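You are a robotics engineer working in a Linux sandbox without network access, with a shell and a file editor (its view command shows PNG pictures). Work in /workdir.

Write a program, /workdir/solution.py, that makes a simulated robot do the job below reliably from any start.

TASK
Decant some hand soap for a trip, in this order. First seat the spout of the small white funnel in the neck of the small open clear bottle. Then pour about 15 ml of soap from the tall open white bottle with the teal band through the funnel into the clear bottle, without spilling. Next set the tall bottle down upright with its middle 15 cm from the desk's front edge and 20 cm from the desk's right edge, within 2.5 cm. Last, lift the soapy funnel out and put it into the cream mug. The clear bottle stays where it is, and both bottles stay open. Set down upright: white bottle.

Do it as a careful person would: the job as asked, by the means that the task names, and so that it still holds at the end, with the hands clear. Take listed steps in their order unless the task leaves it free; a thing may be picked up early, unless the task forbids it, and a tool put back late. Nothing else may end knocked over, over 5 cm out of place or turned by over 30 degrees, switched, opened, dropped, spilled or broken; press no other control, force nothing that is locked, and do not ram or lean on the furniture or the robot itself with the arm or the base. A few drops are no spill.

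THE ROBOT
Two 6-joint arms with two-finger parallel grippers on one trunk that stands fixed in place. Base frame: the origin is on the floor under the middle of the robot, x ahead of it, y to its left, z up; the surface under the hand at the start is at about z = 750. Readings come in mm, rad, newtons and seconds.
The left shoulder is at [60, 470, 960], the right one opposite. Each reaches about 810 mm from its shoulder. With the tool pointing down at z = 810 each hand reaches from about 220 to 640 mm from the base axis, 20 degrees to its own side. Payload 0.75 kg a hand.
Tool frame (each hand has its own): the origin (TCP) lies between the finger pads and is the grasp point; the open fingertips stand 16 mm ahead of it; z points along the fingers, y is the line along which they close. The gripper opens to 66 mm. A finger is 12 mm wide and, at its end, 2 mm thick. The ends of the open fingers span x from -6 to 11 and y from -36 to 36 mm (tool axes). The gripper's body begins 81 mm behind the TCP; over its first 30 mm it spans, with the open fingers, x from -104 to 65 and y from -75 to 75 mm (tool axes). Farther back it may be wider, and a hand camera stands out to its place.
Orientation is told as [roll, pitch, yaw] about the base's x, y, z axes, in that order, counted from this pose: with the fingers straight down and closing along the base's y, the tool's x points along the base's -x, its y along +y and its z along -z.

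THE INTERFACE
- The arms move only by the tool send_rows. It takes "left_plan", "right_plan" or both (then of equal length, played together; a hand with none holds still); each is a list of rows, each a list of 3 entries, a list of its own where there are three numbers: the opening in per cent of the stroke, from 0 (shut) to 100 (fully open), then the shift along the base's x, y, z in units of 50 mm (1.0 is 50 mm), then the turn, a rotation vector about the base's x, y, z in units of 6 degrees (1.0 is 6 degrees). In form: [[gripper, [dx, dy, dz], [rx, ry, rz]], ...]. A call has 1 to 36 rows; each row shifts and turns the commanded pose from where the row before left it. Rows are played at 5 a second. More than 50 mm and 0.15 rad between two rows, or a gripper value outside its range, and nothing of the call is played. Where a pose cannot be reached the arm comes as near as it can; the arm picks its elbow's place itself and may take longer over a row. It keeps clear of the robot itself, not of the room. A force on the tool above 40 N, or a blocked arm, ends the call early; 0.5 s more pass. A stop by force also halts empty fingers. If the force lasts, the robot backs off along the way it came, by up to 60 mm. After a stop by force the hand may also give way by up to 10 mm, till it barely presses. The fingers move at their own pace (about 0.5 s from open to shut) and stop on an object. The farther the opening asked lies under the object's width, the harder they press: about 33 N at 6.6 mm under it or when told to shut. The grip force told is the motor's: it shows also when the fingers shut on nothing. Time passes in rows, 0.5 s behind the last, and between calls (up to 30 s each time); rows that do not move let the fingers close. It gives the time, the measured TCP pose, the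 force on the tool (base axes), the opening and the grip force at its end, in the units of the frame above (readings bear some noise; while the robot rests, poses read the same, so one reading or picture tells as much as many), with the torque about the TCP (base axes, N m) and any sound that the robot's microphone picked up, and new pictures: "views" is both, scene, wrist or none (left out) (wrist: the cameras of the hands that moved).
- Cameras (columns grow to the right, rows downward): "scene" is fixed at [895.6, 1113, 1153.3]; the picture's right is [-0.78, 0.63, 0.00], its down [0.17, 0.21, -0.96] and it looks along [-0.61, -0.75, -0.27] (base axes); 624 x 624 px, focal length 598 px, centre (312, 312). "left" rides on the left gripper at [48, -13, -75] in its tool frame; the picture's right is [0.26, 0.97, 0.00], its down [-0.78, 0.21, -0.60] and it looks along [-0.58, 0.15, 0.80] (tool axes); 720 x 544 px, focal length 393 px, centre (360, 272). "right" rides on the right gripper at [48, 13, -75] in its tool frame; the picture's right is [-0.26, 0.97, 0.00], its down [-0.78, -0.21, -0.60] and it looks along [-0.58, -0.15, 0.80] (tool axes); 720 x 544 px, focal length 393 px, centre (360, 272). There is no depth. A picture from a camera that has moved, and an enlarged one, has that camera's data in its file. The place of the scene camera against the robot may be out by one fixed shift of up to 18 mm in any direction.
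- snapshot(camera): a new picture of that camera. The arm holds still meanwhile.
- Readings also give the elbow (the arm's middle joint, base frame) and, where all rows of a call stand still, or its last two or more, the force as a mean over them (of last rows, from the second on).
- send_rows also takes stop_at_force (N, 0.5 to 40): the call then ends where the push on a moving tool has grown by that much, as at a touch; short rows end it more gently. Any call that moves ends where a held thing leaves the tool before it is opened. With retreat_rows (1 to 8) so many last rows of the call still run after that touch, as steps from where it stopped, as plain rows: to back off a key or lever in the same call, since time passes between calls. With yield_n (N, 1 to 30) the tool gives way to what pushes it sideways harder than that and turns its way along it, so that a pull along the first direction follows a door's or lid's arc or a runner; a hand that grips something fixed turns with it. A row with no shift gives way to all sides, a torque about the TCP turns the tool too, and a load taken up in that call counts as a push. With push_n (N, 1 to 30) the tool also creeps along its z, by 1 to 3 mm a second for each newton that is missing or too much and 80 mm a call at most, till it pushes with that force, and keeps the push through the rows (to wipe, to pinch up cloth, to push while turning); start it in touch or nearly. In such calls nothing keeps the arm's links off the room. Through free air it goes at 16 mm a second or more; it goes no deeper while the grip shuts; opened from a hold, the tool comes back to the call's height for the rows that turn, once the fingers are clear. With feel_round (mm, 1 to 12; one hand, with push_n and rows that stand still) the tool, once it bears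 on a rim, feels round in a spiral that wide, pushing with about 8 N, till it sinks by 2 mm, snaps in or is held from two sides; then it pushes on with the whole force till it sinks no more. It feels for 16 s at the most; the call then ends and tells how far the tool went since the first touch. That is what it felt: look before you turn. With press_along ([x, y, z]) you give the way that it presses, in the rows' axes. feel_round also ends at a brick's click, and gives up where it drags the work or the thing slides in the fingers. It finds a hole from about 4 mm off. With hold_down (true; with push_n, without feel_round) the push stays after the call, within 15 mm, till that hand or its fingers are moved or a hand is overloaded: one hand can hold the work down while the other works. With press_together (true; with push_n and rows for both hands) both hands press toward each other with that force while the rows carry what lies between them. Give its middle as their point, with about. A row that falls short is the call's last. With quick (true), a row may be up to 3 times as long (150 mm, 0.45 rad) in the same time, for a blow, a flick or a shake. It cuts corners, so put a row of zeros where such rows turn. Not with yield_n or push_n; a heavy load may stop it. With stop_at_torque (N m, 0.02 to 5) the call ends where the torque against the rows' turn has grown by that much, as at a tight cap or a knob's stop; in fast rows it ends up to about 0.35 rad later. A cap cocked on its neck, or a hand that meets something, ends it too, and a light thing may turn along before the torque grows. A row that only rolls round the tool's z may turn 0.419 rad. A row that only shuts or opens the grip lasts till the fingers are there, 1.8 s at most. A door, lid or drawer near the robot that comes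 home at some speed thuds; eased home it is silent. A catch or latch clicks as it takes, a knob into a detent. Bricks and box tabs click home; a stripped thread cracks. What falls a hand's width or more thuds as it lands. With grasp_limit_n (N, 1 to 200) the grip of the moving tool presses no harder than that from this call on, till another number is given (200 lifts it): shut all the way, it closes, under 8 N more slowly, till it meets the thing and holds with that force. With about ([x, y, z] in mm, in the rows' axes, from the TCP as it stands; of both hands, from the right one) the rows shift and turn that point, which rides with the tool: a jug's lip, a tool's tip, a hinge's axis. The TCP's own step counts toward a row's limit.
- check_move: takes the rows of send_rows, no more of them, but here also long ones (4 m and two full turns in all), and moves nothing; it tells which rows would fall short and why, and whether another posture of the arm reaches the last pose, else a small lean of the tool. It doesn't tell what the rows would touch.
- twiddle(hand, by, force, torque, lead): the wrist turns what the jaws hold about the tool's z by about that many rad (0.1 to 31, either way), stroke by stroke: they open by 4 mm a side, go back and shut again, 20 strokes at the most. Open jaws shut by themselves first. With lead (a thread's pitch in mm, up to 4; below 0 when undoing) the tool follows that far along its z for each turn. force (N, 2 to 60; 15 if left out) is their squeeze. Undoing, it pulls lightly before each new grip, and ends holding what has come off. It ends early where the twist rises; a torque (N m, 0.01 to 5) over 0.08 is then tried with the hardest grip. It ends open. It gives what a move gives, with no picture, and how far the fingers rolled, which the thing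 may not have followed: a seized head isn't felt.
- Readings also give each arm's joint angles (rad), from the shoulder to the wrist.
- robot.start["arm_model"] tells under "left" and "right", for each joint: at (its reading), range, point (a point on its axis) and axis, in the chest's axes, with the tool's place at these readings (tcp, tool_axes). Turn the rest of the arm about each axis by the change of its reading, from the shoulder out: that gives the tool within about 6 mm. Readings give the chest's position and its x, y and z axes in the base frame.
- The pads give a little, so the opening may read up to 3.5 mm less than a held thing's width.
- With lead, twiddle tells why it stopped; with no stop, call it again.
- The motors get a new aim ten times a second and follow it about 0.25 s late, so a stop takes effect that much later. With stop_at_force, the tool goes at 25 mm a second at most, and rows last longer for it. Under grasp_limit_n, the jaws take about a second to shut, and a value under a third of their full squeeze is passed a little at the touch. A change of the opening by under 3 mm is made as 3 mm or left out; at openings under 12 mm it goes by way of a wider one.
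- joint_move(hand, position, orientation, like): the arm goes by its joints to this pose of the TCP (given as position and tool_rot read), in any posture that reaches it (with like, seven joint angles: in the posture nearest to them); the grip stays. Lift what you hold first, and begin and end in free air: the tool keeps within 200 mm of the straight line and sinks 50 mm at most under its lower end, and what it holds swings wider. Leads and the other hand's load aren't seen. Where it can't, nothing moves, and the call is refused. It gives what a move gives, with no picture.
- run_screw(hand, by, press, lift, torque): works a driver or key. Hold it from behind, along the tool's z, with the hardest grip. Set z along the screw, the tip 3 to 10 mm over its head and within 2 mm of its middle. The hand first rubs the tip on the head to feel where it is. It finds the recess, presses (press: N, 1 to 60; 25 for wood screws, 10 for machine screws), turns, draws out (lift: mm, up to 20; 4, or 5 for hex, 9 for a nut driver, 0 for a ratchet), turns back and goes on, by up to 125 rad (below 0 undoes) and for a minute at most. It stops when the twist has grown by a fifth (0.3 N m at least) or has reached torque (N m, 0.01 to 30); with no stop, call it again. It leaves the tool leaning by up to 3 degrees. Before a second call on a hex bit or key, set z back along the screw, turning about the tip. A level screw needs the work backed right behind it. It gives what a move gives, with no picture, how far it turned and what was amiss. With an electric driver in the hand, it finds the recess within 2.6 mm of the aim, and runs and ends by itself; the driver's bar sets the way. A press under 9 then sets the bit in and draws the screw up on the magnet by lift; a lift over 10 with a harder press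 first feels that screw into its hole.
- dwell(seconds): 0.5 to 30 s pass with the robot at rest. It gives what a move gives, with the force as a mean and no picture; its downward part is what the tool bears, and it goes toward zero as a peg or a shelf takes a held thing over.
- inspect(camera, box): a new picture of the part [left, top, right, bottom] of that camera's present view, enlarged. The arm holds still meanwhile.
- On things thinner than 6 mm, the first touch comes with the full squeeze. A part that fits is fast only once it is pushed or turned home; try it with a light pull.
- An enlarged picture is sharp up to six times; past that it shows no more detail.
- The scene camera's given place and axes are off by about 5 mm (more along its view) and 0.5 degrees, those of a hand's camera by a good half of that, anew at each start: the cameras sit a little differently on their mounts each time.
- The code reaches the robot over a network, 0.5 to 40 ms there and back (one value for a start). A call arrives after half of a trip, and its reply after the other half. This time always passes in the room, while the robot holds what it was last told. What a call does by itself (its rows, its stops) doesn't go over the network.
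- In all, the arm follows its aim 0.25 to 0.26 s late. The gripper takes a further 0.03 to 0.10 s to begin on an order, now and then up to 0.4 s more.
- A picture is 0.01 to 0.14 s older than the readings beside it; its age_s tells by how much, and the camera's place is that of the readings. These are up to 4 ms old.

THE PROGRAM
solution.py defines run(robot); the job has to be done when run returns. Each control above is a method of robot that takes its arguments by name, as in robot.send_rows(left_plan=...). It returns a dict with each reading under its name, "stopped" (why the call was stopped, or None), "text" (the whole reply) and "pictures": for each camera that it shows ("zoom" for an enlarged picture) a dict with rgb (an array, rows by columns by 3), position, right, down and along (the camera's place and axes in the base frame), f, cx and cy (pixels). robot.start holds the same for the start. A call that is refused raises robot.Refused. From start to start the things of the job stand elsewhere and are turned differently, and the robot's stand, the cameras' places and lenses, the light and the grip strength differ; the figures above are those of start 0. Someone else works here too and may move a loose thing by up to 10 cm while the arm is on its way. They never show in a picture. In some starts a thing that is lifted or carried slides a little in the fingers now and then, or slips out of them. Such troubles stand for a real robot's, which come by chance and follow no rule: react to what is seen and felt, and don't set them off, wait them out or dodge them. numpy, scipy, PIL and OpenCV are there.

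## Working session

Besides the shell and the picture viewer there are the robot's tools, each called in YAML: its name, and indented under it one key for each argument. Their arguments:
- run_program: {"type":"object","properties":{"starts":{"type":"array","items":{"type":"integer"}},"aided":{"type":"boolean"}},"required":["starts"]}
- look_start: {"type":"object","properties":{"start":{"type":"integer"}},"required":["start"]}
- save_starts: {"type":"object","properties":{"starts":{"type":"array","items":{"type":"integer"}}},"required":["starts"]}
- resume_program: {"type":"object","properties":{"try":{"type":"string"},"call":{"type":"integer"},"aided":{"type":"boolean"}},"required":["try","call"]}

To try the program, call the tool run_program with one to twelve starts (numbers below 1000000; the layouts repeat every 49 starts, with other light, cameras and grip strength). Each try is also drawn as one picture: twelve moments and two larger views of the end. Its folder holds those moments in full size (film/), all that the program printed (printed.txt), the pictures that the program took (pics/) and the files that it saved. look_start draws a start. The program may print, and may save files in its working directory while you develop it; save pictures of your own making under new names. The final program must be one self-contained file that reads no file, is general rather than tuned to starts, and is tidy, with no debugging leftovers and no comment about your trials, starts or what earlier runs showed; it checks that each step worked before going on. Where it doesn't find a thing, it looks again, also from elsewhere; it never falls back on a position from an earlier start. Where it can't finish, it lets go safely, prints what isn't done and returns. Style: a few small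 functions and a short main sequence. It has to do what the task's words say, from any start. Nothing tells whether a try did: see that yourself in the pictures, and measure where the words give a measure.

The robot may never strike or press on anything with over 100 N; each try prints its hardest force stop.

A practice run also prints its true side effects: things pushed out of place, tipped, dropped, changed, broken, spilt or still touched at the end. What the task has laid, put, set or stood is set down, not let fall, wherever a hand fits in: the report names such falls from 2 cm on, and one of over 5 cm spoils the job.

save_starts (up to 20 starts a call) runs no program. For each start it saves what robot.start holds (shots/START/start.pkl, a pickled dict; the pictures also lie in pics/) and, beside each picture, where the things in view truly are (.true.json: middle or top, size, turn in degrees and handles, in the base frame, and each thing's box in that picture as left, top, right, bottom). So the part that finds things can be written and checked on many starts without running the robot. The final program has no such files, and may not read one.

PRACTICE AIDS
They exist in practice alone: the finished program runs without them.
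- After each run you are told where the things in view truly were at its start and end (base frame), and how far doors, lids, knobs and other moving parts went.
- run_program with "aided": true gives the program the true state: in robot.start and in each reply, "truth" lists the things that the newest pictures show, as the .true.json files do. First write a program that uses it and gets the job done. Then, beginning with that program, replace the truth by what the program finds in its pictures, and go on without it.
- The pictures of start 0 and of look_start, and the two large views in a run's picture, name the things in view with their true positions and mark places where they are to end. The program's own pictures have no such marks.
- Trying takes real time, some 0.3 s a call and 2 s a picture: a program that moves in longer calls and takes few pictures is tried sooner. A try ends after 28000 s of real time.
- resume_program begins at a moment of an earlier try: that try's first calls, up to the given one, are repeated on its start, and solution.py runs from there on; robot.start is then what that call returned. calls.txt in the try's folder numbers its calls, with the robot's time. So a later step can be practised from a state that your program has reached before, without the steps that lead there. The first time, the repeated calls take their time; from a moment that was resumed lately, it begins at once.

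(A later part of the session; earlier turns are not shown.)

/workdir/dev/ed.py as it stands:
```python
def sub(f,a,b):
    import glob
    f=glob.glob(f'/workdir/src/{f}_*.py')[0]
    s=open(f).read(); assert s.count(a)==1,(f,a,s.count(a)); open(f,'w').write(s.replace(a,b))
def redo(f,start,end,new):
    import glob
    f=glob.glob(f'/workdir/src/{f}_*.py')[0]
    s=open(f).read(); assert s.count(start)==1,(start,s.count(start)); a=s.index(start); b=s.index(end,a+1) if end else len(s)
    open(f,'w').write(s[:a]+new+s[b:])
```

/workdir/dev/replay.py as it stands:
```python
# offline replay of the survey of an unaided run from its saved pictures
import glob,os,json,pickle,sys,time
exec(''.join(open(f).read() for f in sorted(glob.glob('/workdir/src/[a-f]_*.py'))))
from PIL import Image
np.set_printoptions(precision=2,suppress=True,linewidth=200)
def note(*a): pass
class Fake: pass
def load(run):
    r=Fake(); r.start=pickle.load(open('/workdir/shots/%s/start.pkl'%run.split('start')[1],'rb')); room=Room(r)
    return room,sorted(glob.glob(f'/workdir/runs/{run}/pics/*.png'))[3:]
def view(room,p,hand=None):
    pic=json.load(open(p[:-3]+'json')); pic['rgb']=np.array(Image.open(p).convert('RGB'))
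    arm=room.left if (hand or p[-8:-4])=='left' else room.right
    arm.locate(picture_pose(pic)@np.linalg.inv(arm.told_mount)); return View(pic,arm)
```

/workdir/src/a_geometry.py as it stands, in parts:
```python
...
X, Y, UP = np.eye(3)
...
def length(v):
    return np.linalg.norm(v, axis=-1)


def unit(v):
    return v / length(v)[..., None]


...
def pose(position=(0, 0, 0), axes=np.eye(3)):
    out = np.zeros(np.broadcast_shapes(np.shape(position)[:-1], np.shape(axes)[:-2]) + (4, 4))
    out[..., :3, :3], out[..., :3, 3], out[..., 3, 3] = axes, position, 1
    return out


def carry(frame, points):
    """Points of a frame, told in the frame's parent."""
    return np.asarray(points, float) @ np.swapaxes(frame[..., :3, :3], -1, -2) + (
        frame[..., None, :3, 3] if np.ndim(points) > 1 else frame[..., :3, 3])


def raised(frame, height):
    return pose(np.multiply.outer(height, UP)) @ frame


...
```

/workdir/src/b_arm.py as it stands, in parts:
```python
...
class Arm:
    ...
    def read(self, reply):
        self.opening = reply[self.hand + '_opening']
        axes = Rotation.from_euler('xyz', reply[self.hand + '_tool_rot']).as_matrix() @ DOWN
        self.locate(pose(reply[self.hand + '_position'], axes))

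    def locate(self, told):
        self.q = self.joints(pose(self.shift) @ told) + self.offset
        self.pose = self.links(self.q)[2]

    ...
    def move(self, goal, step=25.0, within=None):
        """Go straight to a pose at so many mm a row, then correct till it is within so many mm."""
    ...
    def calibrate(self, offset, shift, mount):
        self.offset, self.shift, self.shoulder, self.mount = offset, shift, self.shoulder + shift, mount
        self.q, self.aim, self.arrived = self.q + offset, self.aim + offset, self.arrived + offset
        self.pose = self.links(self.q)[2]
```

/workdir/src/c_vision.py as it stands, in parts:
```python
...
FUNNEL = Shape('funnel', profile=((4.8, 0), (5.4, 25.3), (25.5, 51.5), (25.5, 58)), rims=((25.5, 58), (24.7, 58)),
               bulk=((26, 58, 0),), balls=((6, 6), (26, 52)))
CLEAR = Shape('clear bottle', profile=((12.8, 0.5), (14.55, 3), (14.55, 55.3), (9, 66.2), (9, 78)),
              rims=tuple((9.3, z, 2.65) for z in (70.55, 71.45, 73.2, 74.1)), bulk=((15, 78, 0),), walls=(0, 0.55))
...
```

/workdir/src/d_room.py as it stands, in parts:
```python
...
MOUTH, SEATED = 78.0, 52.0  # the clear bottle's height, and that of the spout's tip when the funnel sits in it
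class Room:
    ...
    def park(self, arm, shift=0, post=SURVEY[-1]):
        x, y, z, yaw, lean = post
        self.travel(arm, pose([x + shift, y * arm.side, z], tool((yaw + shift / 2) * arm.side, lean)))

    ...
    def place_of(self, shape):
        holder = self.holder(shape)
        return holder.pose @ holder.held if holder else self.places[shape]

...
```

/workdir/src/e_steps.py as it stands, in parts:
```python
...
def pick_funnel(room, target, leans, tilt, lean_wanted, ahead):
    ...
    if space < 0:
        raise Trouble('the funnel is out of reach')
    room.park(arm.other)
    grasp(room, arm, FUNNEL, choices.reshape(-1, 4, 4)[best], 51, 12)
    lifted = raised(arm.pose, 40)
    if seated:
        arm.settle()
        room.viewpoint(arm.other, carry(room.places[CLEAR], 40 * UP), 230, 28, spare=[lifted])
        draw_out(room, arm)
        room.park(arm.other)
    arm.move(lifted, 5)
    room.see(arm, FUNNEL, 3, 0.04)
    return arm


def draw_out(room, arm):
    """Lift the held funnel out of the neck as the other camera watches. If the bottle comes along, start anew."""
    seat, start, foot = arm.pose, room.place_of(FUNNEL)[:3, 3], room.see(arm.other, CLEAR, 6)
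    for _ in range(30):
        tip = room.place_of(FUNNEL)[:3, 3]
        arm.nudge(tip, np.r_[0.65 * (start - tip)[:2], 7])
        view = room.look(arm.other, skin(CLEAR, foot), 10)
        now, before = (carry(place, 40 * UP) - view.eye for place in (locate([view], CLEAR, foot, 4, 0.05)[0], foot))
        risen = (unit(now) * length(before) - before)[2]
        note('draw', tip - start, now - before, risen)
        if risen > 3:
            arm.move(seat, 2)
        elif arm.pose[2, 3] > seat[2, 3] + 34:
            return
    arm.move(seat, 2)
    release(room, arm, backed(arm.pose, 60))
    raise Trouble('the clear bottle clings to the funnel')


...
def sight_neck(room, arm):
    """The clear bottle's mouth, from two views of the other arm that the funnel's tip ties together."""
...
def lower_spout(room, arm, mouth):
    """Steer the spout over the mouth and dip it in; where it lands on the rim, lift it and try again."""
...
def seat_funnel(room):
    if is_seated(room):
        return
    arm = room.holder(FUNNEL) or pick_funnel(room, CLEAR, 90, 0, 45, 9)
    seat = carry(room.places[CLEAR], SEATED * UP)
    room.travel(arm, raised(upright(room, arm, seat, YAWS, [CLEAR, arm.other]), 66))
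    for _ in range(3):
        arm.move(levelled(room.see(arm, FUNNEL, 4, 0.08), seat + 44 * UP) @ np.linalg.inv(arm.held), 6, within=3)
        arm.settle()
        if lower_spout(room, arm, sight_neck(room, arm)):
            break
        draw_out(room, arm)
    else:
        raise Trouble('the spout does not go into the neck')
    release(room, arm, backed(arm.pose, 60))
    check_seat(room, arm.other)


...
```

run_program:
  starts: [183,184,185,186,187,188,189,190,191,192,193,194]

```text
start 183: the program ran to its end; ended at 539 s after 333 calls; force stops 0; side effects: none; picture: runs/064_start183/film.png
truly, at the start (base frame, mm): small funnel middle [347.0, 121.0, 779.0], turned 13.0 degrees; travel spray bottle middle [498.0, -18.0, 789.0], turned 83.0 degrees; soap refill bottle middle [422.0, -167.0, 840.0], turned -18.0 degrees; desk front top [320.0, 230.0, 750.0], turned -90.0 degrees; mug middle [305.0, 351.0, 797.0], turned 80.0 degrees; clear sprayer hood middle [620.0, -49.0, 836.0], turned -90.0 degrees; sprayer button middle [620.0, -49.0, 837.0], slid to -0.0 (shut 0.0, open 4.0); sprayer top middle [620.0, -49.0, 790.0], turned -90.0 degrees; refill cap middle [500.0, -280.0, 759.0], turned -90.0 degrees; crumpled tissue middle [622.0, 269.0, 757.0], its own corners [[555.0, 282.0, 760.0], [608.0, 205.0, 758.0], [688.0, 249.0, 756.0], [653.0, 336.0, 755.0]], 74% lying open; right desk drawer middle [390.0, -53.0, 649.0], slid to 0.0 (shut 0.0, open 350.0)
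truly, at the end (base frame, mm): small funnel middle [297.0, 338.0, 776.0], turned 61.0 degrees; travel spray bottle middle [497.0, -17.0, 789.0], turned 81.0 degrees; soap refill bottle middle [345.0, -197.0, 840.0], turned -13.0 degrees; desk front top [320.0, 230.0, 750.0], turned -90.0 degrees; mug middle [305.0, 350.0, 797.0], turned 80.0 degrees; refill cap middle [500.0, -280.0, 759.0], turned -90.0 degrees
truly, parts that move: sprayer button slides from 0 (shut) to 4 (open) mm: -0 at the start, -0 to -0 on the way, -0 at the end; right desk drawer slides from 0 (shut) to 350 (open) mm: 0 at the start, 0 to 0 on the way, 0 at the end; hand soap pump slides from 0 (shut) to 13 (open) mm: -0 at the start, -0 to -0 on the way, -0 at the end; left desk drawer slides from 0 (shut) to 350 (open) mm: 0 at the start, 0 to 0 on the way, 0 at the end
pour: the tall bottle has slid in the fingers
done, 16 ml poured

start 184: the program ran to its end; ended at 474 s after 356 calls; force stops 0; side effects: none; picture: runs/064_start184/film.png
truly, at the start (base frame, mm): small funnel middle [443.0, 100.0, 779.0], turned 26.0 degrees; travel spray bottle middle [535.0, 41.0, 789.0], turned -90.0 degrees; soap refill bottle middle [439.0, -92.0, 840.0], turned -43.0 degrees; desk front top [370.0, 280.0, 750.0], turned -90.0 degrees; mug middle [326.0, 324.0, 797.0], turned -111.0 degrees; clear sprayer hood middle [670.0, 1.0, 836.0], turned -90.0 degrees; sprayer button middle [670.0, 1.0, 837.0], slid to -0.0 (shut 0.0, open 4.0); refill cap middle [550.0, -230.0, 759.0], turned -90.0 degrees; sprayer top middle [670.0, 0.0, 790.0], turned -90.0 degrees
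truly, at the end (base frame, mm): small funnel middle [327.0, 344.0, 775.0], turned -48.0 degrees; travel spray bottle middle [533.0, 42.0, 789.0], turned -83.0 degrees; soap refill bottle middle [388.0, -152.0, 840.0], turned -39.0 degrees; desk front top [370.0, 280.0, 750.0], turned -90.0 degrees; mug middle [326.0, 324.0, 797.0], turned -111.0 degrees
truly, parts that move: sprayer button slides from 0 (shut) to 4 (open) mm: -0 at the start, -0 to -0 on the way, -0 at the end; right desk drawer slides from 0 (shut) to 350 (open) mm: 0 at the start, 0 to 0 on the way, 0 at the end; hand soap pump slides from 0 (shut) to 13 (open) mm: -0 at the start, -0 to -0 on the way, -0 at the end
done, 14 ml poured

start 185: the program ran to its end; ended at 412 s after 259 calls; force stops 0; side effects: none; picture: runs/064_start185/film.png
truly, at the start (base frame, mm): small funnel middle [372.0, 3.0, 779.0], turned -30.0 degrees; travel spray bottle middle [452.0, -70.0, 789.0], turned -50.0 degrees; soap refill bottle middle [370.0, -148.0, 840.0], turned -123.0 degrees; desk front top [270.0, 230.0, 750.0], turned -90.0 degrees; mug middle [274.0, 182.0, 797.0], turned 39.0 degrees; refill cap middle [450.0, -280.0, 759.0], turned -90.0 degrees; hand soap pump middle [676.0, -236.0, 937.0], slid to -0.0 (shut 0.0, open 13.0); hand soap bottle collar middle [684.0, -243.0, 836.0], turned -132.0 degrees; clear sprayer hood middle [570.0, -49.0, 836.0], turned -90.0 degrees; sprayer button middle [570.0, -49.0, 837.0], slid to -0.0 (shut 0.0, open 4.0); sprayer top middle [570.0, -49.0, 790.0], turned -90.0 degrees; hand soap bottle middle [684.0, -243.0, 828.0], turned -132.0 degrees; round cap middle [683.0, -149.0, 829.0], turned -82.0 degrees; pointed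 cap middle [677.0, -115.0, 841.0], turned -90.0 degrees
truly, at the end (base frame, mm): small funnel middle [258.0, 172.0, 786.0], turned 2.0 degrees; travel spray bottle middle [452.0, -70.0, 789.0], turned -49.0 degrees; soap refill bottle middle [290.0, -199.0, 840.0], turned -117.0 degrees; desk front top [270.0, 230.0, 750.0], turned -90.0 degrees; mug middle [274.0, 182.0, 797.0], turned 39.0 degrees; refill cap middle [450.0, -280.0, 759.0], turned -90.0 degrees
truly, parts that move: hand soap pump slides from 0 (shut) to 13 (open) mm: -0 at the start, -0 to -0 on the way, -0 at the end; sprayer button slides from 0 (shut) to 4 (open) mm: -0 at the start, -0 to -0 on the way, -0 at the end
done, 15 ml poured

start 186: the program ran to its end; ended at 404 s after 261 calls; force stops 0; side effects: none; picture: runs/064_start186/film.png
truly, at the start (base frame, mm): small funnel middle [410.0, 102.0, 779.0], turned -143.0 degrees; travel spray bottle middle [505.0, 53.0, 789.0], turned 59.0 degrees; soap refill bottle middle [409.0, -81.0, 840.0], turned -79.0 degrees; desk front top [320.0, 280.0, 750.0], turned -90.0 degrees; mug middle [360.0, 420.0, 797.0], turned 16.0 degrees; clear sprayer hood middle [620.0, 1.0, 836.0], turned -90.0 degrees; sprayer button middle [620.0, 1.0, 837.0], slid to -0.0 (shut 0.0, open 4.0); refill cap middle [500.0, -230.0, 759.0], turned -90.0 degrees; sprayer top middle [620.0, 0.0, 790.0], turned -90.0 degrees
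truly, at the end (base frame, mm): small funnel middle [338.0, 419.0, 775.0], turned -119.0 degrees; travel spray bottle middle [505.0, 53.0, 789.0], turned 60.0 degrees; soap refill bottle middle [339.0, -151.0, 840.0], turned -71.0 degrees; mug middle [360.0, 420.0, 797.0], turned 16.0 degrees; refill cap middle [500.0, -230.0, 759.0], turned -90.0 degrees
truly, parts that move: sprayer button slides from 0 (shut) to 4 (open) mm: -0 at the start, -0 to -0 on the way, -0 at the end; right desk drawer slides from 0 (shut) to 350 (open) mm: 0 at the start, 0 to 0 on the way, 0 at the end; hand soap pump slides from 0 (shut) to 13 (open) mm: -0 at the start, -0 to -0 on the way, -0 at the end
done, 15 ml poured

start 187: the program ran to its end; ended at 820 s after 667 calls; force stops 0; side effects: none; picture: runs/064_start187/film.png
truly, at the start (base frame, mm): small funnel middle [276.0, 82.0, 779.0], turned 27.0 degrees; travel spray bottle middle [451.0, 23.0, 789.0], turned -163.0 degrees; soap refill bottle middle [364.0, -118.0, 840.0], turned -174.0 degrees; desk front top [270.0, 280.0, 750.0], turned -90.0 degrees; mug middle [287.0, 195.0, 797.0], turned 95.0 degrees; refill cap middle [450.0, -230.0, 759.0], turned -90.0 degrees; clear sprayer hood middle [570.0, 1.0, 836.0], turned -90.0 degrees; sprayer button middle [570.0, 1.0, 837.0], slid to -0.0 (shut 0.0, open 4.0); sprayer top middle [570.0, 1.0, 790.0], turned -90.0 degrees; hand soap pump middle [676.0, -186.0, 937.0], slid to -0.0 (shut 0.0, open 13.0)
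truly, at the end (base frame, mm): small funnel middle [286.0, 182.0, 774.0], turned -55.0 degrees; travel spray bottle middle [448.0, 22.0, 789.0], turned -158.0 degrees; soap refill bottle middle [288.0, -154.0, 840.0], turned -159.0 degrees; desk front top [270.0, 280.0, 750.0], turned -90.0 degrees; mug middle [287.0, 195.0, 797.0], turned 95.0 degrees; refill cap middle [450.0, -230.0, 759.0], turned -90.0 degrees
truly, parts that move: sprayer button slides from 0 (shut) to 4 (open) mm: -0 at the start, -0 to -0 on the way, -0 at the end; hand soap pump slides from 0 (shut) to 13 (open) mm: -0 at the start, -0 to -0 on the way, -0 at the end; left desk drawer slides from 0 (shut) to 350 (open) mm: 0 at the start, 0 to 0 on the way, 0 at the end
seat_funnel: the spout does not go into the neck
done, 14 ml poured

start 188: the program ran to its end; ended at 717 s after 554 calls; force stops 0; side effects: none; picture: runs/064_start188/film.png
truly, at the start (base frame, mm): small funnel middle [485.0, 178.0, 779.0], turned 32.0 degrees; travel spray bottle middle [562.0, 1.0, 789.0], turned 156.0 degrees; soap refill bottle middle [469.0, -150.0, 840.0], turned -56.0 degrees; desk front top [370.0, 230.0, 750.0], turned -90.0 degrees; mug middle [424.0, 345.0, 797.0], turned 73.0 degrees; refill cap middle [550.0, -280.0, 759.0], turned -90.0 degrees; clear sprayer hood middle [670.0, -49.0, 836.0], turned -90.0 degrees; sprayer button middle [670.0, -49.0, 837.0], slid to -0.0 (shut 0.0, open 4.0); right desk drawer middle [440.0, -53.0, 649.0], slid to 0.0 (shut 0.0, open 350.0); sprayer top middle [670.0, -49.0, 790.0], turned -90.0 degrees
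truly, at the end (base frame, mm): small funnel middle [414.0, 331.0, 775.0], turned -13.0 degrees; travel spray bottle middle [562.0, 1.0, 789.0], turned 158.0 degrees; soap refill bottle middle [396.0, -209.0, 840.0], turned -56.0 degrees; desk front top [370.0, 230.0, 750.0], turned -90.0 degrees; mug middle [424.0, 345.0, 797.0], turned 73.0 degrees
truly, parts that move: sprayer button slides from 0 (shut) to 4 (open) mm: -0 at the start, -0 to -0 on the way, -0 at the end; right desk drawer slides from 0 (shut) to 350 (open) mm: 0 at the start, 0 to 0 on the way, 0 at the end; hand soap pump slides from 0 (shut) to 13 (open) mm: -0 at the start, -0 to -0 on the way, -0 at the end; left desk drawer slides from 0 (shut) to 350 (open) mm: 0 at the start, 0 to 0 on the way, 0 at the end
seat_funnel: the spout does not go into the neck
done, 15 ml poured

start 189: the program ran to its end; ended at 438 s after 285 calls; force stops 0; side effects: none; picture: runs/064_start189/film.png
truly, at the start (base frame, mm): small funnel middle [370.0, 105.0, 779.0], turned 91.0 degrees; travel spray bottle middle [441.0, -82.0, 789.0], turned 103.0 degrees; soap refill bottle middle [376.0, -199.0, 840.0], turned -106.0 degrees; desk front top [270.0, 180.0, 750.0], turned -90.0 degrees; mug middle [377.0, 203.0, 797.0], turned -16.0 degrees; clear sprayer hood middle [570.0, -99.0, 836.0], turned -90.0 degrees; sprayer button middle [570.0, -99.0, 837.0], slid to -0.0 (shut 0.0, open 4.0); sprayer top middle [570.0, -100.0, 790.0], turned -90.0 degrees; refill cap middle [450.0, -330.0, 759.0], turned -90.0 degrees; crumpled tissue middle [572.0, 219.0, 757.0], its own corners [[505.0, 232.0, 760.0], [558.0, 155.0, 758.0], [638.0, 199.0, 756.0], [603.0, 286.0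, 755.0]], 74% lying open; hand soap pump middle [676.0, -286.0, 937.0], slid to -0.0 (shut 0.0, open 13.0); pointed cap middle [676.0, -165.0, 841.0], turned -90.0 degrees; hand soap bottle collar middle [684.0, -293.0, 836.0], turned -132.0 degrees; round cap middle [683.0, -200.0, 829.0], turned -82.0 degrees; saline bottle middle [676.0, -165.0, 787.0], turned -90.0 degrees; cooling lotion bottle middle [683.0, -200.0, 788.0], turned -82.0 degrees
truly, at the end (base frame, mm): small funnel middle [353.0, 210.0, 775.0], turned 39.0 degrees; travel spray bottle middle [441.0, -82.0, 789.0], turned 104.0 degrees; soap refill bottle middle [289.0, -259.0, 840.0], turned -103.0 degrees; desk front top [270.0, 180.0, 750.0], turned -90.0 degrees; mug middle [376.0, 203.0, 797.0], turned -16.0 degrees; refill cap middle [450.0, -330.0, 759.0], turned -90.0 degrees
truly, parts that move: sprayer button slides from 0 (shut) to 4 (open) mm: -0 at the start, -0 to -0 on the way, -0 at the end; hand soap pump slides from 0 (shut) to 13 (open) mm: -0 at the start, -0 to -0 on the way, -0 at the end
done, 15 ml poured

start 190: the program ran to its end; ended at 424 s after 278 calls; force stops 0; side effects: none; picture: runs/064_start190/film.png
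truly, at the start (base frame, mm): small funnel middle [293.0, 1.0, 779.0], turned 62.0 degrees; travel spray bottle middle [498.0, -116.0, 789.0], turned -168.0 degrees; soap refill bottle middle [407.0, -191.0, 840.0], turned 27.0 degrees; desk front top [320.0, 180.0, 750.0], turned -90.0 degrees; mug middle [428.0, 222.0, 797.0], turned 179.0 degrees; clear sprayer hood middle [620.0, -99.0, 836.0], turned -90.0 degrees; sprayer button middle [620.0, -99.0, 837.0], slid to -0.0 (shut 0.0, open 4.0); refill cap middle [500.0, -330.0, 759.0], turned -90.0 degrees; sprayer top middle [620.0, -100.0, 790.0], turned -90.0 degrees; crumpled tissue middle [622.0, 219.0, 757.0], its own corners [[555.0, 232.0, 760.0], [608.0, 155.0, 758.0], [688.0, 199.0, 756.0], [653.0, 286.0, 755.0]], 74% lying open; hand soap pump middle [726.0, -286.0, 937.0], slid to -0.0 (shut 0.0, open 13.0)
truly, at the end (base frame, mm): small funnel middle [442.0, 227.0, 775.0], turned 73.0 degrees; travel spray bottle middle [498.0, -116.0, 789.0], turned -169.0 degrees; soap refill bottle middle [345.0, -250.0, 840.0], turned 26.0 degrees; desk front top [320.0, 180.0, 750.0], turned -90.0 degrees; mug middle [427.0, 222.0, 797.0], turned 179.0 degrees; refill cap middle [500.0, -330.0, 759.0], turned -90.0 degrees
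truly, parts that move: sprayer button slides from 0 (shut) to 4 (open) mm: -0 at the start, -0 to -0 on the way, -0 at the end; hand soap pump slides from 0 (shut) to 13 (open) mm: -0 at the start, -0 to -0 on the way, -0 at the end; right desk drawer slides from 0 (shut) to 350 (open) mm: 0 at the start, 0 to 0 on the way, 0 at the end; laptop lid turns from 0 (shut) to 135 (open) degrees: -0 at the start, -0 to -0 on the way, -0 at the end
done, 15 ml poured

start 191: the program ran to its end; ended at 420 s after 266 calls; force stops 0; side effects: none; picture: runs/064_start191/film.png
truly, at the start (base frame, mm): small funnel middle [424.0, 63.0, 779.0], turned 62.0 degrees; travel spray bottle middle [548.0, -73.0, 789.0], turned -137.0 degrees; soap refill bottle middle [465.0, -160.0, 840.0], turned -155.0 degrees; desk front top [370.0, 230.0, 750.0], turned -90.0 degrees; mug middle [392.0, 274.0, 797.0], turned 159.0 degrees; clear sprayer hood middle [670.0, -49.0, 836.0], turned -90.0 degrees; sprayer button middle [670.0, -49.0, 837.0], slid to -0.0 (shut 0.0, open 4.0); refill cap middle [550.0, -280.0, 759.0], turned -90.0 degrees; sprayer top middle [670.0, -50.0, 790.0], turned -90.0 degrees
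truly, at the end (base frame, mm): small funnel middle [407.0, 275.0, 775.0], turned 14.0 degrees; travel spray bottle middle [548.0, -75.0, 789.0], turned -137.0 degrees; soap refill bottle middle [390.0, -202.0, 840.0], turned -156.0 degrees; mug middle [393.0, 276.0, 797.0], turned 161.0 degrees
truly, parts that move: sprayer button slides from 0 (shut) to 4 (open) mm: -0 at the start, -0 to -0 on the way, -0 at the end; right desk drawer slides from 0 (shut) to 350 (open) mm: 0 at the start, 0 to 0 on the way, 0 at the end; hand soap pump slides from 0 (shut) to 13 (open) mm: -0 at the start, -0 to -0 on the way, -0 at the end
done, 15 ml poured

start 192: the program ran to its end; ended at 2973 s after 1428 calls; force stops 0; side effects: travel tipped; spilled 5 ml or g; travel was pushed out of place; something was spilt; picture: runs/064_start192/film.png
truly, at the start (base frame, mm): small funnel middle [430.0, 316.0, 779.0], turned 49.0 degrees; travel spray bottle middle [497.0, -19.0, 789.0], turned -134.0 degrees; soap refill bottle middle [400.0, -116.0, 840.0], turned -4.0 degrees; desk front top [320.0, 280.0, 750.0], turned -90.0 degrees; mug middle [267.0, 162.0, 797.0], turned -24.0 degrees; crumpled tissue middle [622.0, 319.0, 757.0], its own corners [[555.0, 332.0, 760.0], [608.0, 255.0, 758.0], [688.0, 299.0, 756.0], [653.0, 386.0, 755.0]], 74% lying open; refill cap middle [500.0, -230.0, 759.0], turned -90.0 degrees; clear sprayer hood middle [620.0, 1.0, 836.0], turned -90.0 degrees; sprayer button middle [620.0, 1.0, 837.0], slid to -0.0 (shut 0.0, open 4.0); sprayer top middle [620.0, 1.0, 790.0], turned -90.0 degrees; right desk drawer middle [390.0, -3.0, 649.0], slid to 0.0 (shut 0.0, open 350.0)
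truly, at the end (base frame, mm): small funnel middle [475.0, -112.0, 765.0], turned 122.0 degrees; travel spray bottle middle [534.0, -27.0, 764.0], turned -131.0 degrees; soap refill bottle middle [341.0, -152.0, 840.0], turned -38.0 degrees; desk front top [320.0, 280.0, 750.0], turned -90.0 degrees; mug middle [267.0, 162.0, 797.0], turned -24.0 degrees; refill cap middle [500.0, -230.0, 759.0], turned -90.0 degrees
truly, parts that move: sprayer button slides from 0 (shut) to 4 (open) mm: -0 at the start, -0 to -0 on the way, -0 at the end; right desk drawer slides from 0 (shut) to 350 (open) mm: 0 at the start, 0 to 0 on the way, 0 at the end; hand soap pump slides from 0 (shut) to 13 (open) mm: -0 at the start, -0 to -0 on the way, -0 at the end; left desk drawer slides from 0 (shut) to 350 (open) mm: 0 at the start, 0 to 0 on the way, 0 at the end; laptop lid turns from 0 (shut) to 135 (open) degrees: -0 at the start, -0 to -0 on the way, -0 at the end
pour: the tall bottle has slid in the fingers
pour: stopped in row 7 (right hand): the held thing left the tool; the commanded pose is now the measured one
pour: stopped in row 7 (right hand): the held thing left the tool; the commanded pose is now the measured one
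stow_funnel: the clear bottle clings to the funnel
stow_funnel: cannot find the clear bottle
stow_funnel: cannot find the clear bottle
stow_funnel: cannot find the clear bottle
stow_funnel: cannot find the clear bottle
stow_funnel: cannot find the clear bottle
stow_funnel: cannot find the clear bottle
stow_funnel: cannot find the clear bottle
not done: stow_funnel

start 193: the program ran to its end; ended at 788 s after 584 calls; force stops 0; side effects: none; picture: runs/064_start193/film.png
truly, at the start (base frame, mm): small funnel middle [427.0, 243.0, 779.0], turned 168.0 degrees; travel spray bottle middle [497.0, 1.0, 789.0], turned 44.0 degrees; soap refill bottle middle [426.0, -143.0, 840.0], turned 154.0 degrees; desk front top [320.0, 230.0, 750.0], turned -90.0 degrees; mug middle [398.0, 116.0, 797.0], turned -33.0 degrees; refill cap middle [500.0, -280.0, 759.0], turned -90.0 degrees; clear sprayer hood middle [620.0, -49.0, 836.0], turned -90.0 degrees; sprayer button middle [620.0, -49.0, 837.0], slid to -0.0 (shut 0.0, open 4.0); sprayer top middle [620.0, -49.0, 790.0], turned -90.0 degrees; right desk drawer middle [390.0, -53.0, 649.0], slid to 0.0 (shut 0.0, open 350.0); hand soap pump middle [726.0, -236.0, 937.0], slid to -0.0 (shut 0.0, open 13.0); hand soap bottle collar middle [734.0, -243.0, 836.0], turned -132.0 degrees; pointed cap middle [727.0, -115.0, 841.0], turned -90.0 degrees
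truly, at the end (base frame, mm): small funnel middle [388.0, 201.0, 775.0], turned -154.0 degrees; travel spray bottle middle [497.0, -1.0, 789.0], turned 47.0 degrees; soap refill bottle middle [341.0, -201.0, 840.0], turned 160.0 degrees; desk front top [320.0, 230.0, 750.0], turned -90.0 degrees; mug middle [407.0, 187.0, 797.0], turned -33.0 degrees; refill cap middle [500.0, -280.0, 759.0], turned -90.0 degrees
truly, parts that move: sprayer button slides from 0 (shut) to 4 (open) mm: -0 at the start, -0 to -0 on the way, -0 at the end; right desk drawer slides from 0 (shut) to 350 (open) mm: 0 at the start, 0 to 0 on the way, 0 at the end; hand soap pump slides from 0 (shut) to 13 (open) mm: -0 at the start, -0 to -0 on the way, -0 at the end; left desk drawer slides from 0 (shut) to 350 (open) mm: 0 at the start, 0 to 0 on the way, 0 at the end
seat_funnel: the spout does not go into the neck
pour: the tall bottle has slid in the fingers
done, 16 ml poured

start 194: the program ran to its end; ended at 399 s after 266 calls; force stops 0; side effects: none; picture: runs/064_start194/film.png
truly, at the start (base frame, mm): small funnel middle [376.0, 163.0, 779.0], turned 61.0 degrees; travel spray bottle middle [505.0, 52.0, 789.0], turned -130.0 degrees; soap refill bottle middle [421.0, -100.0, 840.0], turned 95.0 degrees; desk front top [320.0, 280.0, 750.0], turned -90.0 degrees; mug middle [380.0, 324.0, 797.0], turned -179.0 degrees; refill cap middle [500.0, -230.0, 759.0], turned -90.0 degrees; clear sprayer hood middle [620.0, 1.0, 836.0], turned -90.0 degrees; sprayer button middle [620.0, 1.0, 837.0], slid to -0.0 (shut 0.0, open 4.0); sprayer top middle [620.0, 0.0, 790.0], turned -90.0 degrees
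truly, at the end (base frame, mm): small funnel middle [395.0, 330.0, 775.0], turned 7.0 degrees; travel spray bottle middle [505.0, 51.0, 789.0], turned -128.0 degrees; soap refill bottle middle [340.0, -150.0, 840.0], turned 103.0 degrees; mug middle [380.0, 325.0, 797.0], turned -180.0 degrees; refill cap middle [500.0, -230.0, 759.0], turned -90.0 degrees
truly, parts that move: sprayer button slides from 0 (shut) to 4 (open) mm: -0 at the start, -0 to -0 on the way, -0 at the end; hand soap pump slides from 0 (shut) to 13 (open) mm: -0 at the start, -0 to -0 on the way, -0 at the end; right desk drawer slides from 0 (shut) to 350 (open) mm: 0 at the start, 0 to 0 on the way, 0 at the end
done, 16 ml poured
```

```bash
cd /workdir; cat > dev/mont.py <<'E'
# mont.py RUN first last [step] : montage of pictures by file number, turned upright
import sys,glob,os
from PIL import Image,ImageDraw
a,b=int(sys.argv[2]),int(sys.argv[3]); st=int(sys.argv[4]) if len(sys.argv)>4 else 1
p=sorted((int(os.path.basename(x).split('_')[0]),x) for x in glob.glob(f'/workdir/runs/{sys.argv[1]}/pics/*.png'))
p=[x for n,x in p if a<=n<=b][::st]; C=6 if len(p)>12 else 4; W=1440//C; H=W*544//720
out=Image.new('RGB',(W*C,H*((len(p)+C-1)//C)))
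for k,x in enumerate(p):
    im=Image.open(x).convert('RGB').rotate(180).resize((W,H),Image.LANCZOS).point(lambda v:min(255,v*1.3)); ImageDraw.Draw(im).text((3,3),os.path.basename(x)[:-4],fill=(255,255,0)); out.paste(im,(k%C*W,k//C*H))
out.save('/workdir/dev/m.png')
E
ls runs/064_start192/pics | grep png | sed 's/.png//' | sort -n | awk -F_ '{t=($2=="zoom")?"z":"s"; if(t!=p){if(p)printf "-%s(%d) ",l,n; printf "%s%s",t,$1; n=0} p=t; l=$1; n++} END{print "-"l}'; ls runs/064_start192/film
```

```text
s000-040(16) z046-344(125) s359-383(12) z386-395(5) s409-433(12) z437-637(78) s656-679(12) z683-691(3) s696-719(12) z722-731(3) s736-758(12) z762-770(3) s779-802(12) z805-814(3) s819-842(12) z845-853(3) s858-881(12) z884-892(3) s902-924(12) z928-936(3) s941-963(12) z967-975(3) s980-1002(12) z1006-1014(3) s1023-1045(12) z1049-1057(3) s1062-1084(12) z1087-1096(3) s1101-1123(12) z1126-1135(3) s1144-1166(12) z1169-1178(3) s1183-1205(12) z1208-1216(3) s1222-1244(12) z1247-1255(3) s1264-1287(12) z1290-1298(3) s1303-1326(12) z1329-1337(3) s1342-1364(12) z1367-1376(3) s1385-1407(12) z1410-1418(3) s1423-1446(12) z1449-1457(3) s1462-1484(12) z1488-1496
00_0s.png
01_66s.png
02_134s.png
03_280s.png
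04_439s.png
05_682s.png
06_949s.png
07_1189s.png
08_1467s.png
09_2049s.png
10_2521s.png
11_2973s.png
```

```bash
cd /workdir; python3 dev/mont.py 064_start192 552 640
```

```text
(no output)
```

View /workdir/dev/m.png

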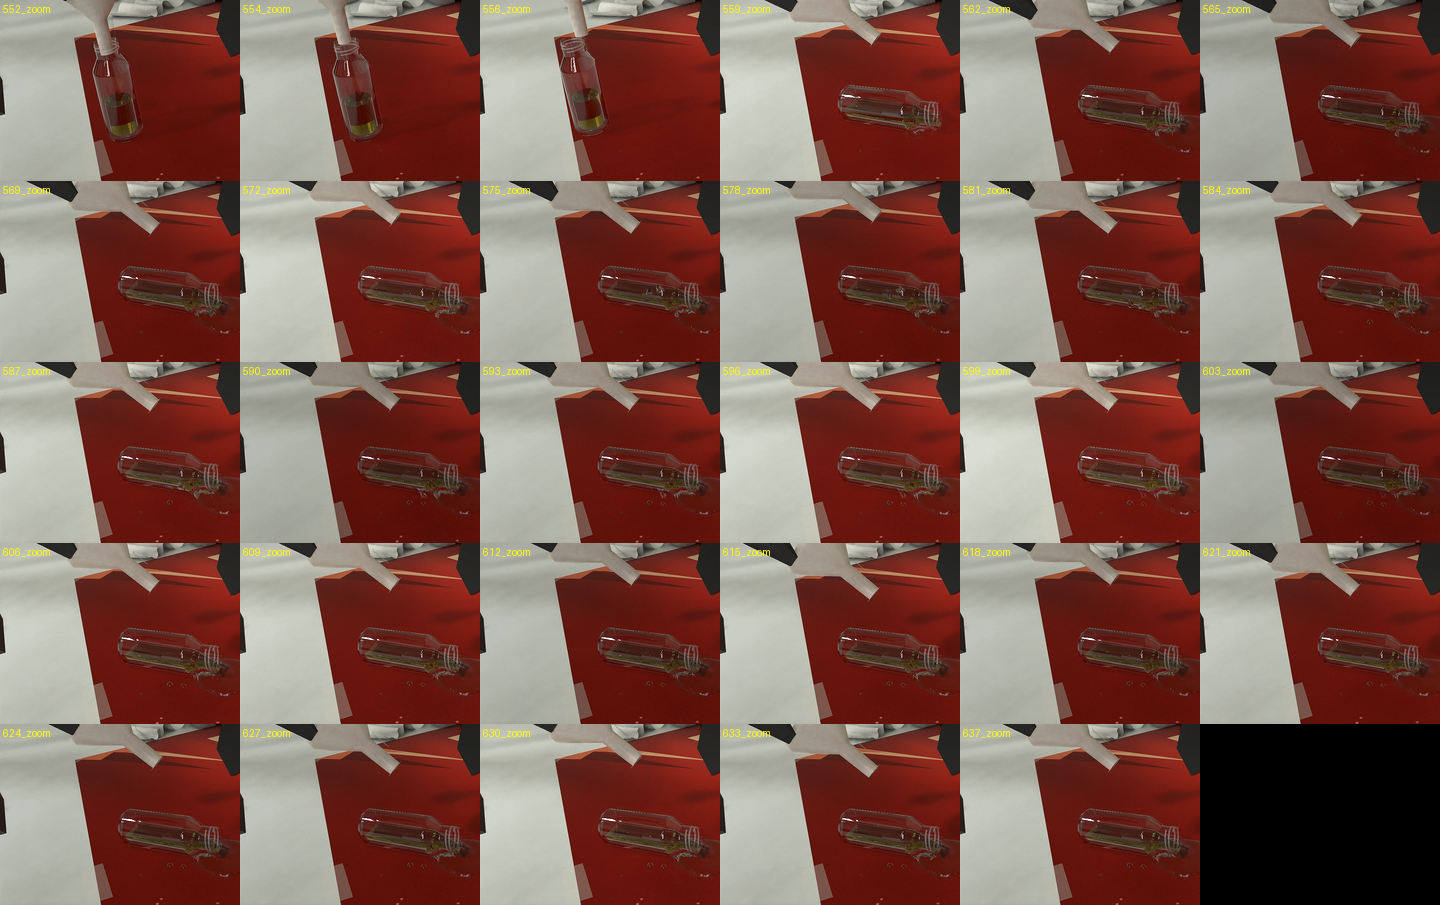

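```bash
cd /workdir; python3 dev/mont.py 064_start192 536 559; ls runs/064_start192/pics | grep png | sed 's/_.*//' | awk '$1>=515 && $1<=560' | tr '\n' ' '
```

```text
528 532 535 537 539 541 548 550 552 554 556 559 
```

View /workdir/dev/m.png

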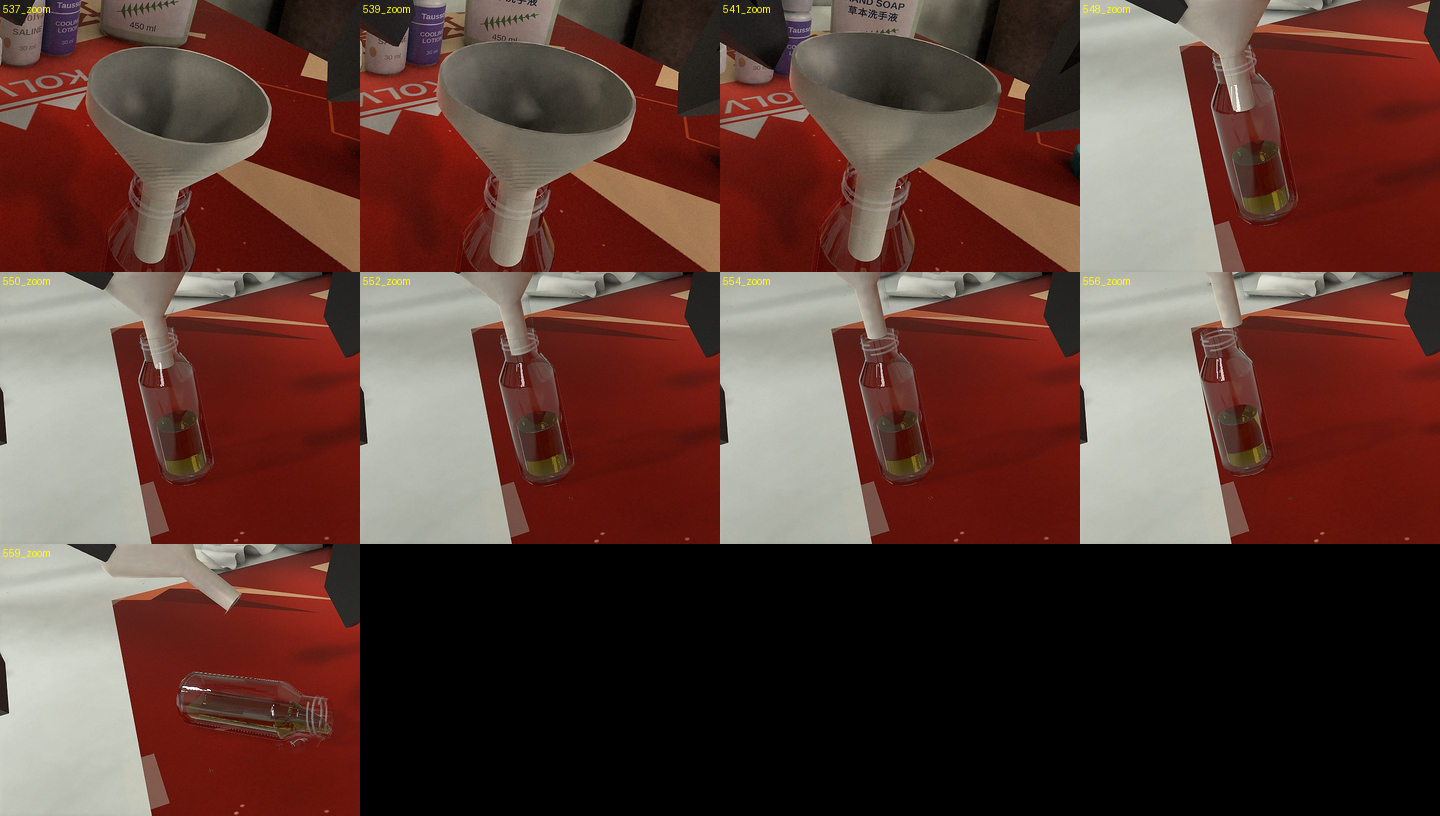

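save_starts:
  starts: [192,187,188,193]

```text
shots/192: start.pkl, pics/000_scene.true.json, pics/000_right.true.json, pics/000_left.true.json
shots/187: start.pkl, pics/000_scene.true.json, pics/000_right.true.json, pics/000_left.true.json
shots/188: start.pkl, pics/000_scene.true.json, pics/000_right.true.json, pics/000_left.true.json
shots/193: start.pkl, pics/000_scene.true.json, pics/000_right.true.json, pics/000_left.true.json
```

```bash
cd /workdir; cat > dev/r3.py <<'E'
exec(open('/workdir/dev/replay.py').read())
room,pics=load('064_start192'); pics.sort(key=lambda p:int(os.path.basename(p).split('_')[0]))
calibrate(room.arms,[view(room,p) for p in pics[:12]])
foot=pose([497,-19,750]); fun=raised(foot,52)
for n in (548,550,552,554,556):
    v=view(room,f'/workdir/runs/064_start192/pics/{n}_zoom.png','right')
    c,s=locate([v],CLEAR,foot,4,0.05)
    if n==548: foot=c; print('eye',v.eye)
    f,s2=locate([v],FUNNEL,fun,5,0.05); fun=raised(f,7)
    now,before=(carry(p,40*UP)-v.eye for p in(c,foot))
    print(n,'bottle',c[:3,3],100*c[:2,2],round(s,2),'risen',round((unit(now)*length(before)-before)[2],1),'tip',f[:3,3],100*f[:2,2],round(s2,2))
E
python3 dev/r3.py; grep -H " draw " runs/0[3-6]*/notes.txt | awk '$NF+0>2' | sed 's/runs.//; s/.notes.txt//; s/  */ /g' | head -40; echo; grep -h " draw " runs/0[3-6]*/notes.txt | wc -l
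```

```text
eye [ 468.9  -266.5   908.04]
548 bottle [496.41 -21.44 751.66] [-0.    0.66] 0.51 risen 0.0 tip [495.14 -28.09 806.34] [ 0.82 -2.05] 0.67
550 bottle [496.4  -21.14 751.51] [0.58 0.61] 0.5 risen -0.0 tip [495.66 -30.6  816.03] [ 0.03 -2.24] 0.68
552 bottle [496.44 -21.16 751.48] [0.55 0.71] 0.5 risen -0.0 tip [495.32 -30.29 823.32] [-0.2  -1.86] 0.78
554 bottle [496.35 -21.42 751.54] [0.55 0.6 ] 0.51 risen -0.1 tip [495.52 -28.61 830.85] [-0.55 -0.93] 0.73
556 bottle [488.74  -6.12 753.53] [ -1.75 -12.86] 0.52 risen 4.7 tip [494.39 -28.27 836.31] [-0.71 -0.37] 0.76
051_start104:229 draw [0.6 0.8 5.7] [1.8 4.9 3.8] 5.09
051_start117:226 draw [-0.1 -0.1 11. ] [ 0.5 -1.9 2.8] 3.01
058_start152:235 draw [0. 0. 0.] [0.5 0. 6.6] 5.44
058_start152:238 draw [-0. 0.1 3. ] [0.1 0.3 9.2] 7.70
058_start152:241 draw [-0.5 0.7 0.1] [ 0.9 -3. 7.4] 5.09
058_start152:244 draw [-0.7 2.4 -0.2] [-1.4 0.6 5.3] 4.39

303
```

```bash
cd /workdir; export PYTHONPATH=$PYTHONPATH:dev; python3 - <<'E'
from ed import *
sub('e','''def draw_out(room, arm):
    """Lift the held funnel out of the neck as the other camera watches. If the bottle comes along, start anew."""
''','''def draw_out(room, arm, depth):
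    """Lift the held funnel, whose spout is so deep in the neck, as the other camera watches. If the bottle comes
    along, set it back and start anew; but never go down with a spout that may have left the neck."""
''')
sub('e','''        risen = (unit(now) * length(before) - before)[2]
''','''        risen, lift = (unit(now) * length(before) - before)[2], arm.pose[2, 3] - seat[2, 3]
''')
sub('e','''        if risen > 3:
            arm.move(seat, 2)
        elif arm.pose[2, 3] > seat[2, 3] + 34:
''','''        if risen > 3 and depth + risen - lift > 7:
            arm.move(seat, 2)
        elif lift > 34:
''')
sub('e','''        draw_out(room, arm)
        room.park(arm.other)''','''        draw_out(room, arm, MOUTH - SEATED)
        room.park(arm.other)''')
sub('e','''        if lower_spout(room, arm, sight_neck(room, arm)):
            break
        draw_out(room, arm)
''','''        mouth = sight_neck(room, arm)
        if lower_spout(room, arm, mouth):
            break
        draw_out(room, arm, mouth[2] - room.place_of(FUNNEL)[2, 3])
''')
E
for s in 187 188 193; do ls runs/064_start$s/pics | grep png | sed 's/_.*//' | sort -n | awk '$1>40 && $1<330' | tr '\n' ' ' | cut -c1-520; echo; done; python3 dev/mont.py 064_start187 66 125
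```

```text
046 050 052 054 057 063 065 072 073 077 078 081 083 085 087 089 092 094 096 098 100 102 105 107 109 111 113 115 118 120 122 124 126 128 131 133 134 136 138 140 142 145 147 148 154 155 158 159 162 164 166 168 170 172 174 176 179 181 183 185 187 189 191 193 195 198 200 202 204 206 208 210 212 213 216 218 220 222 224 226 227 236 237 241 242 244 246 248 250 252 255 257 259 261 263 265 267 269 271 273 275 278 280 282 284 286 288 290 292 294 295 297 299 302 304 306 308 317 319 321 323 326 328 

046 051 055 057 059 061 067 070 076 077 080 081 084 086 088 090 092 094 097 099 101 103 105 107 109 112 114 116 118 120 122 124 127 129 131 133 135 136 138 140 142 145 147 148 155 156 159 160 163 165 167 169 171 173 175 177 179 182 184 186 188 190 192 194 196 198 201 203 205 207 209 211 213 214 216 218 221 223 225 226 233 234 237 238 240 242 245 247 249 251 253 255 257 259 261 263 265 267 270 272 274 276 278 280 282 284 286 288 290 291 293 296 298 300 302 311 313 315 317 320 322 325 329 

046 049 051 053 055 066 068 075 076 080 081 084 086 088 090 092 094 097 099 101 103 105 107 110 112 114 116 118 120 123 125 127 129 131 133 136 137 139 141 143 145 147 148 154 155 159 160 162 164 166 169 171 173 175 177 179 181 183 186 188 190 192 194 196 198 200 202 205 207 209 211 213 214 216 218 220 222 225 227 228 234 235 238 239 241 244 246 248 250 252 254 256 258 260 262 265 267 269 271 273 275 277 279 281 283 285 288 290 292 293 295 297 299 301 303 312 314 316 319 321 323 326 
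```

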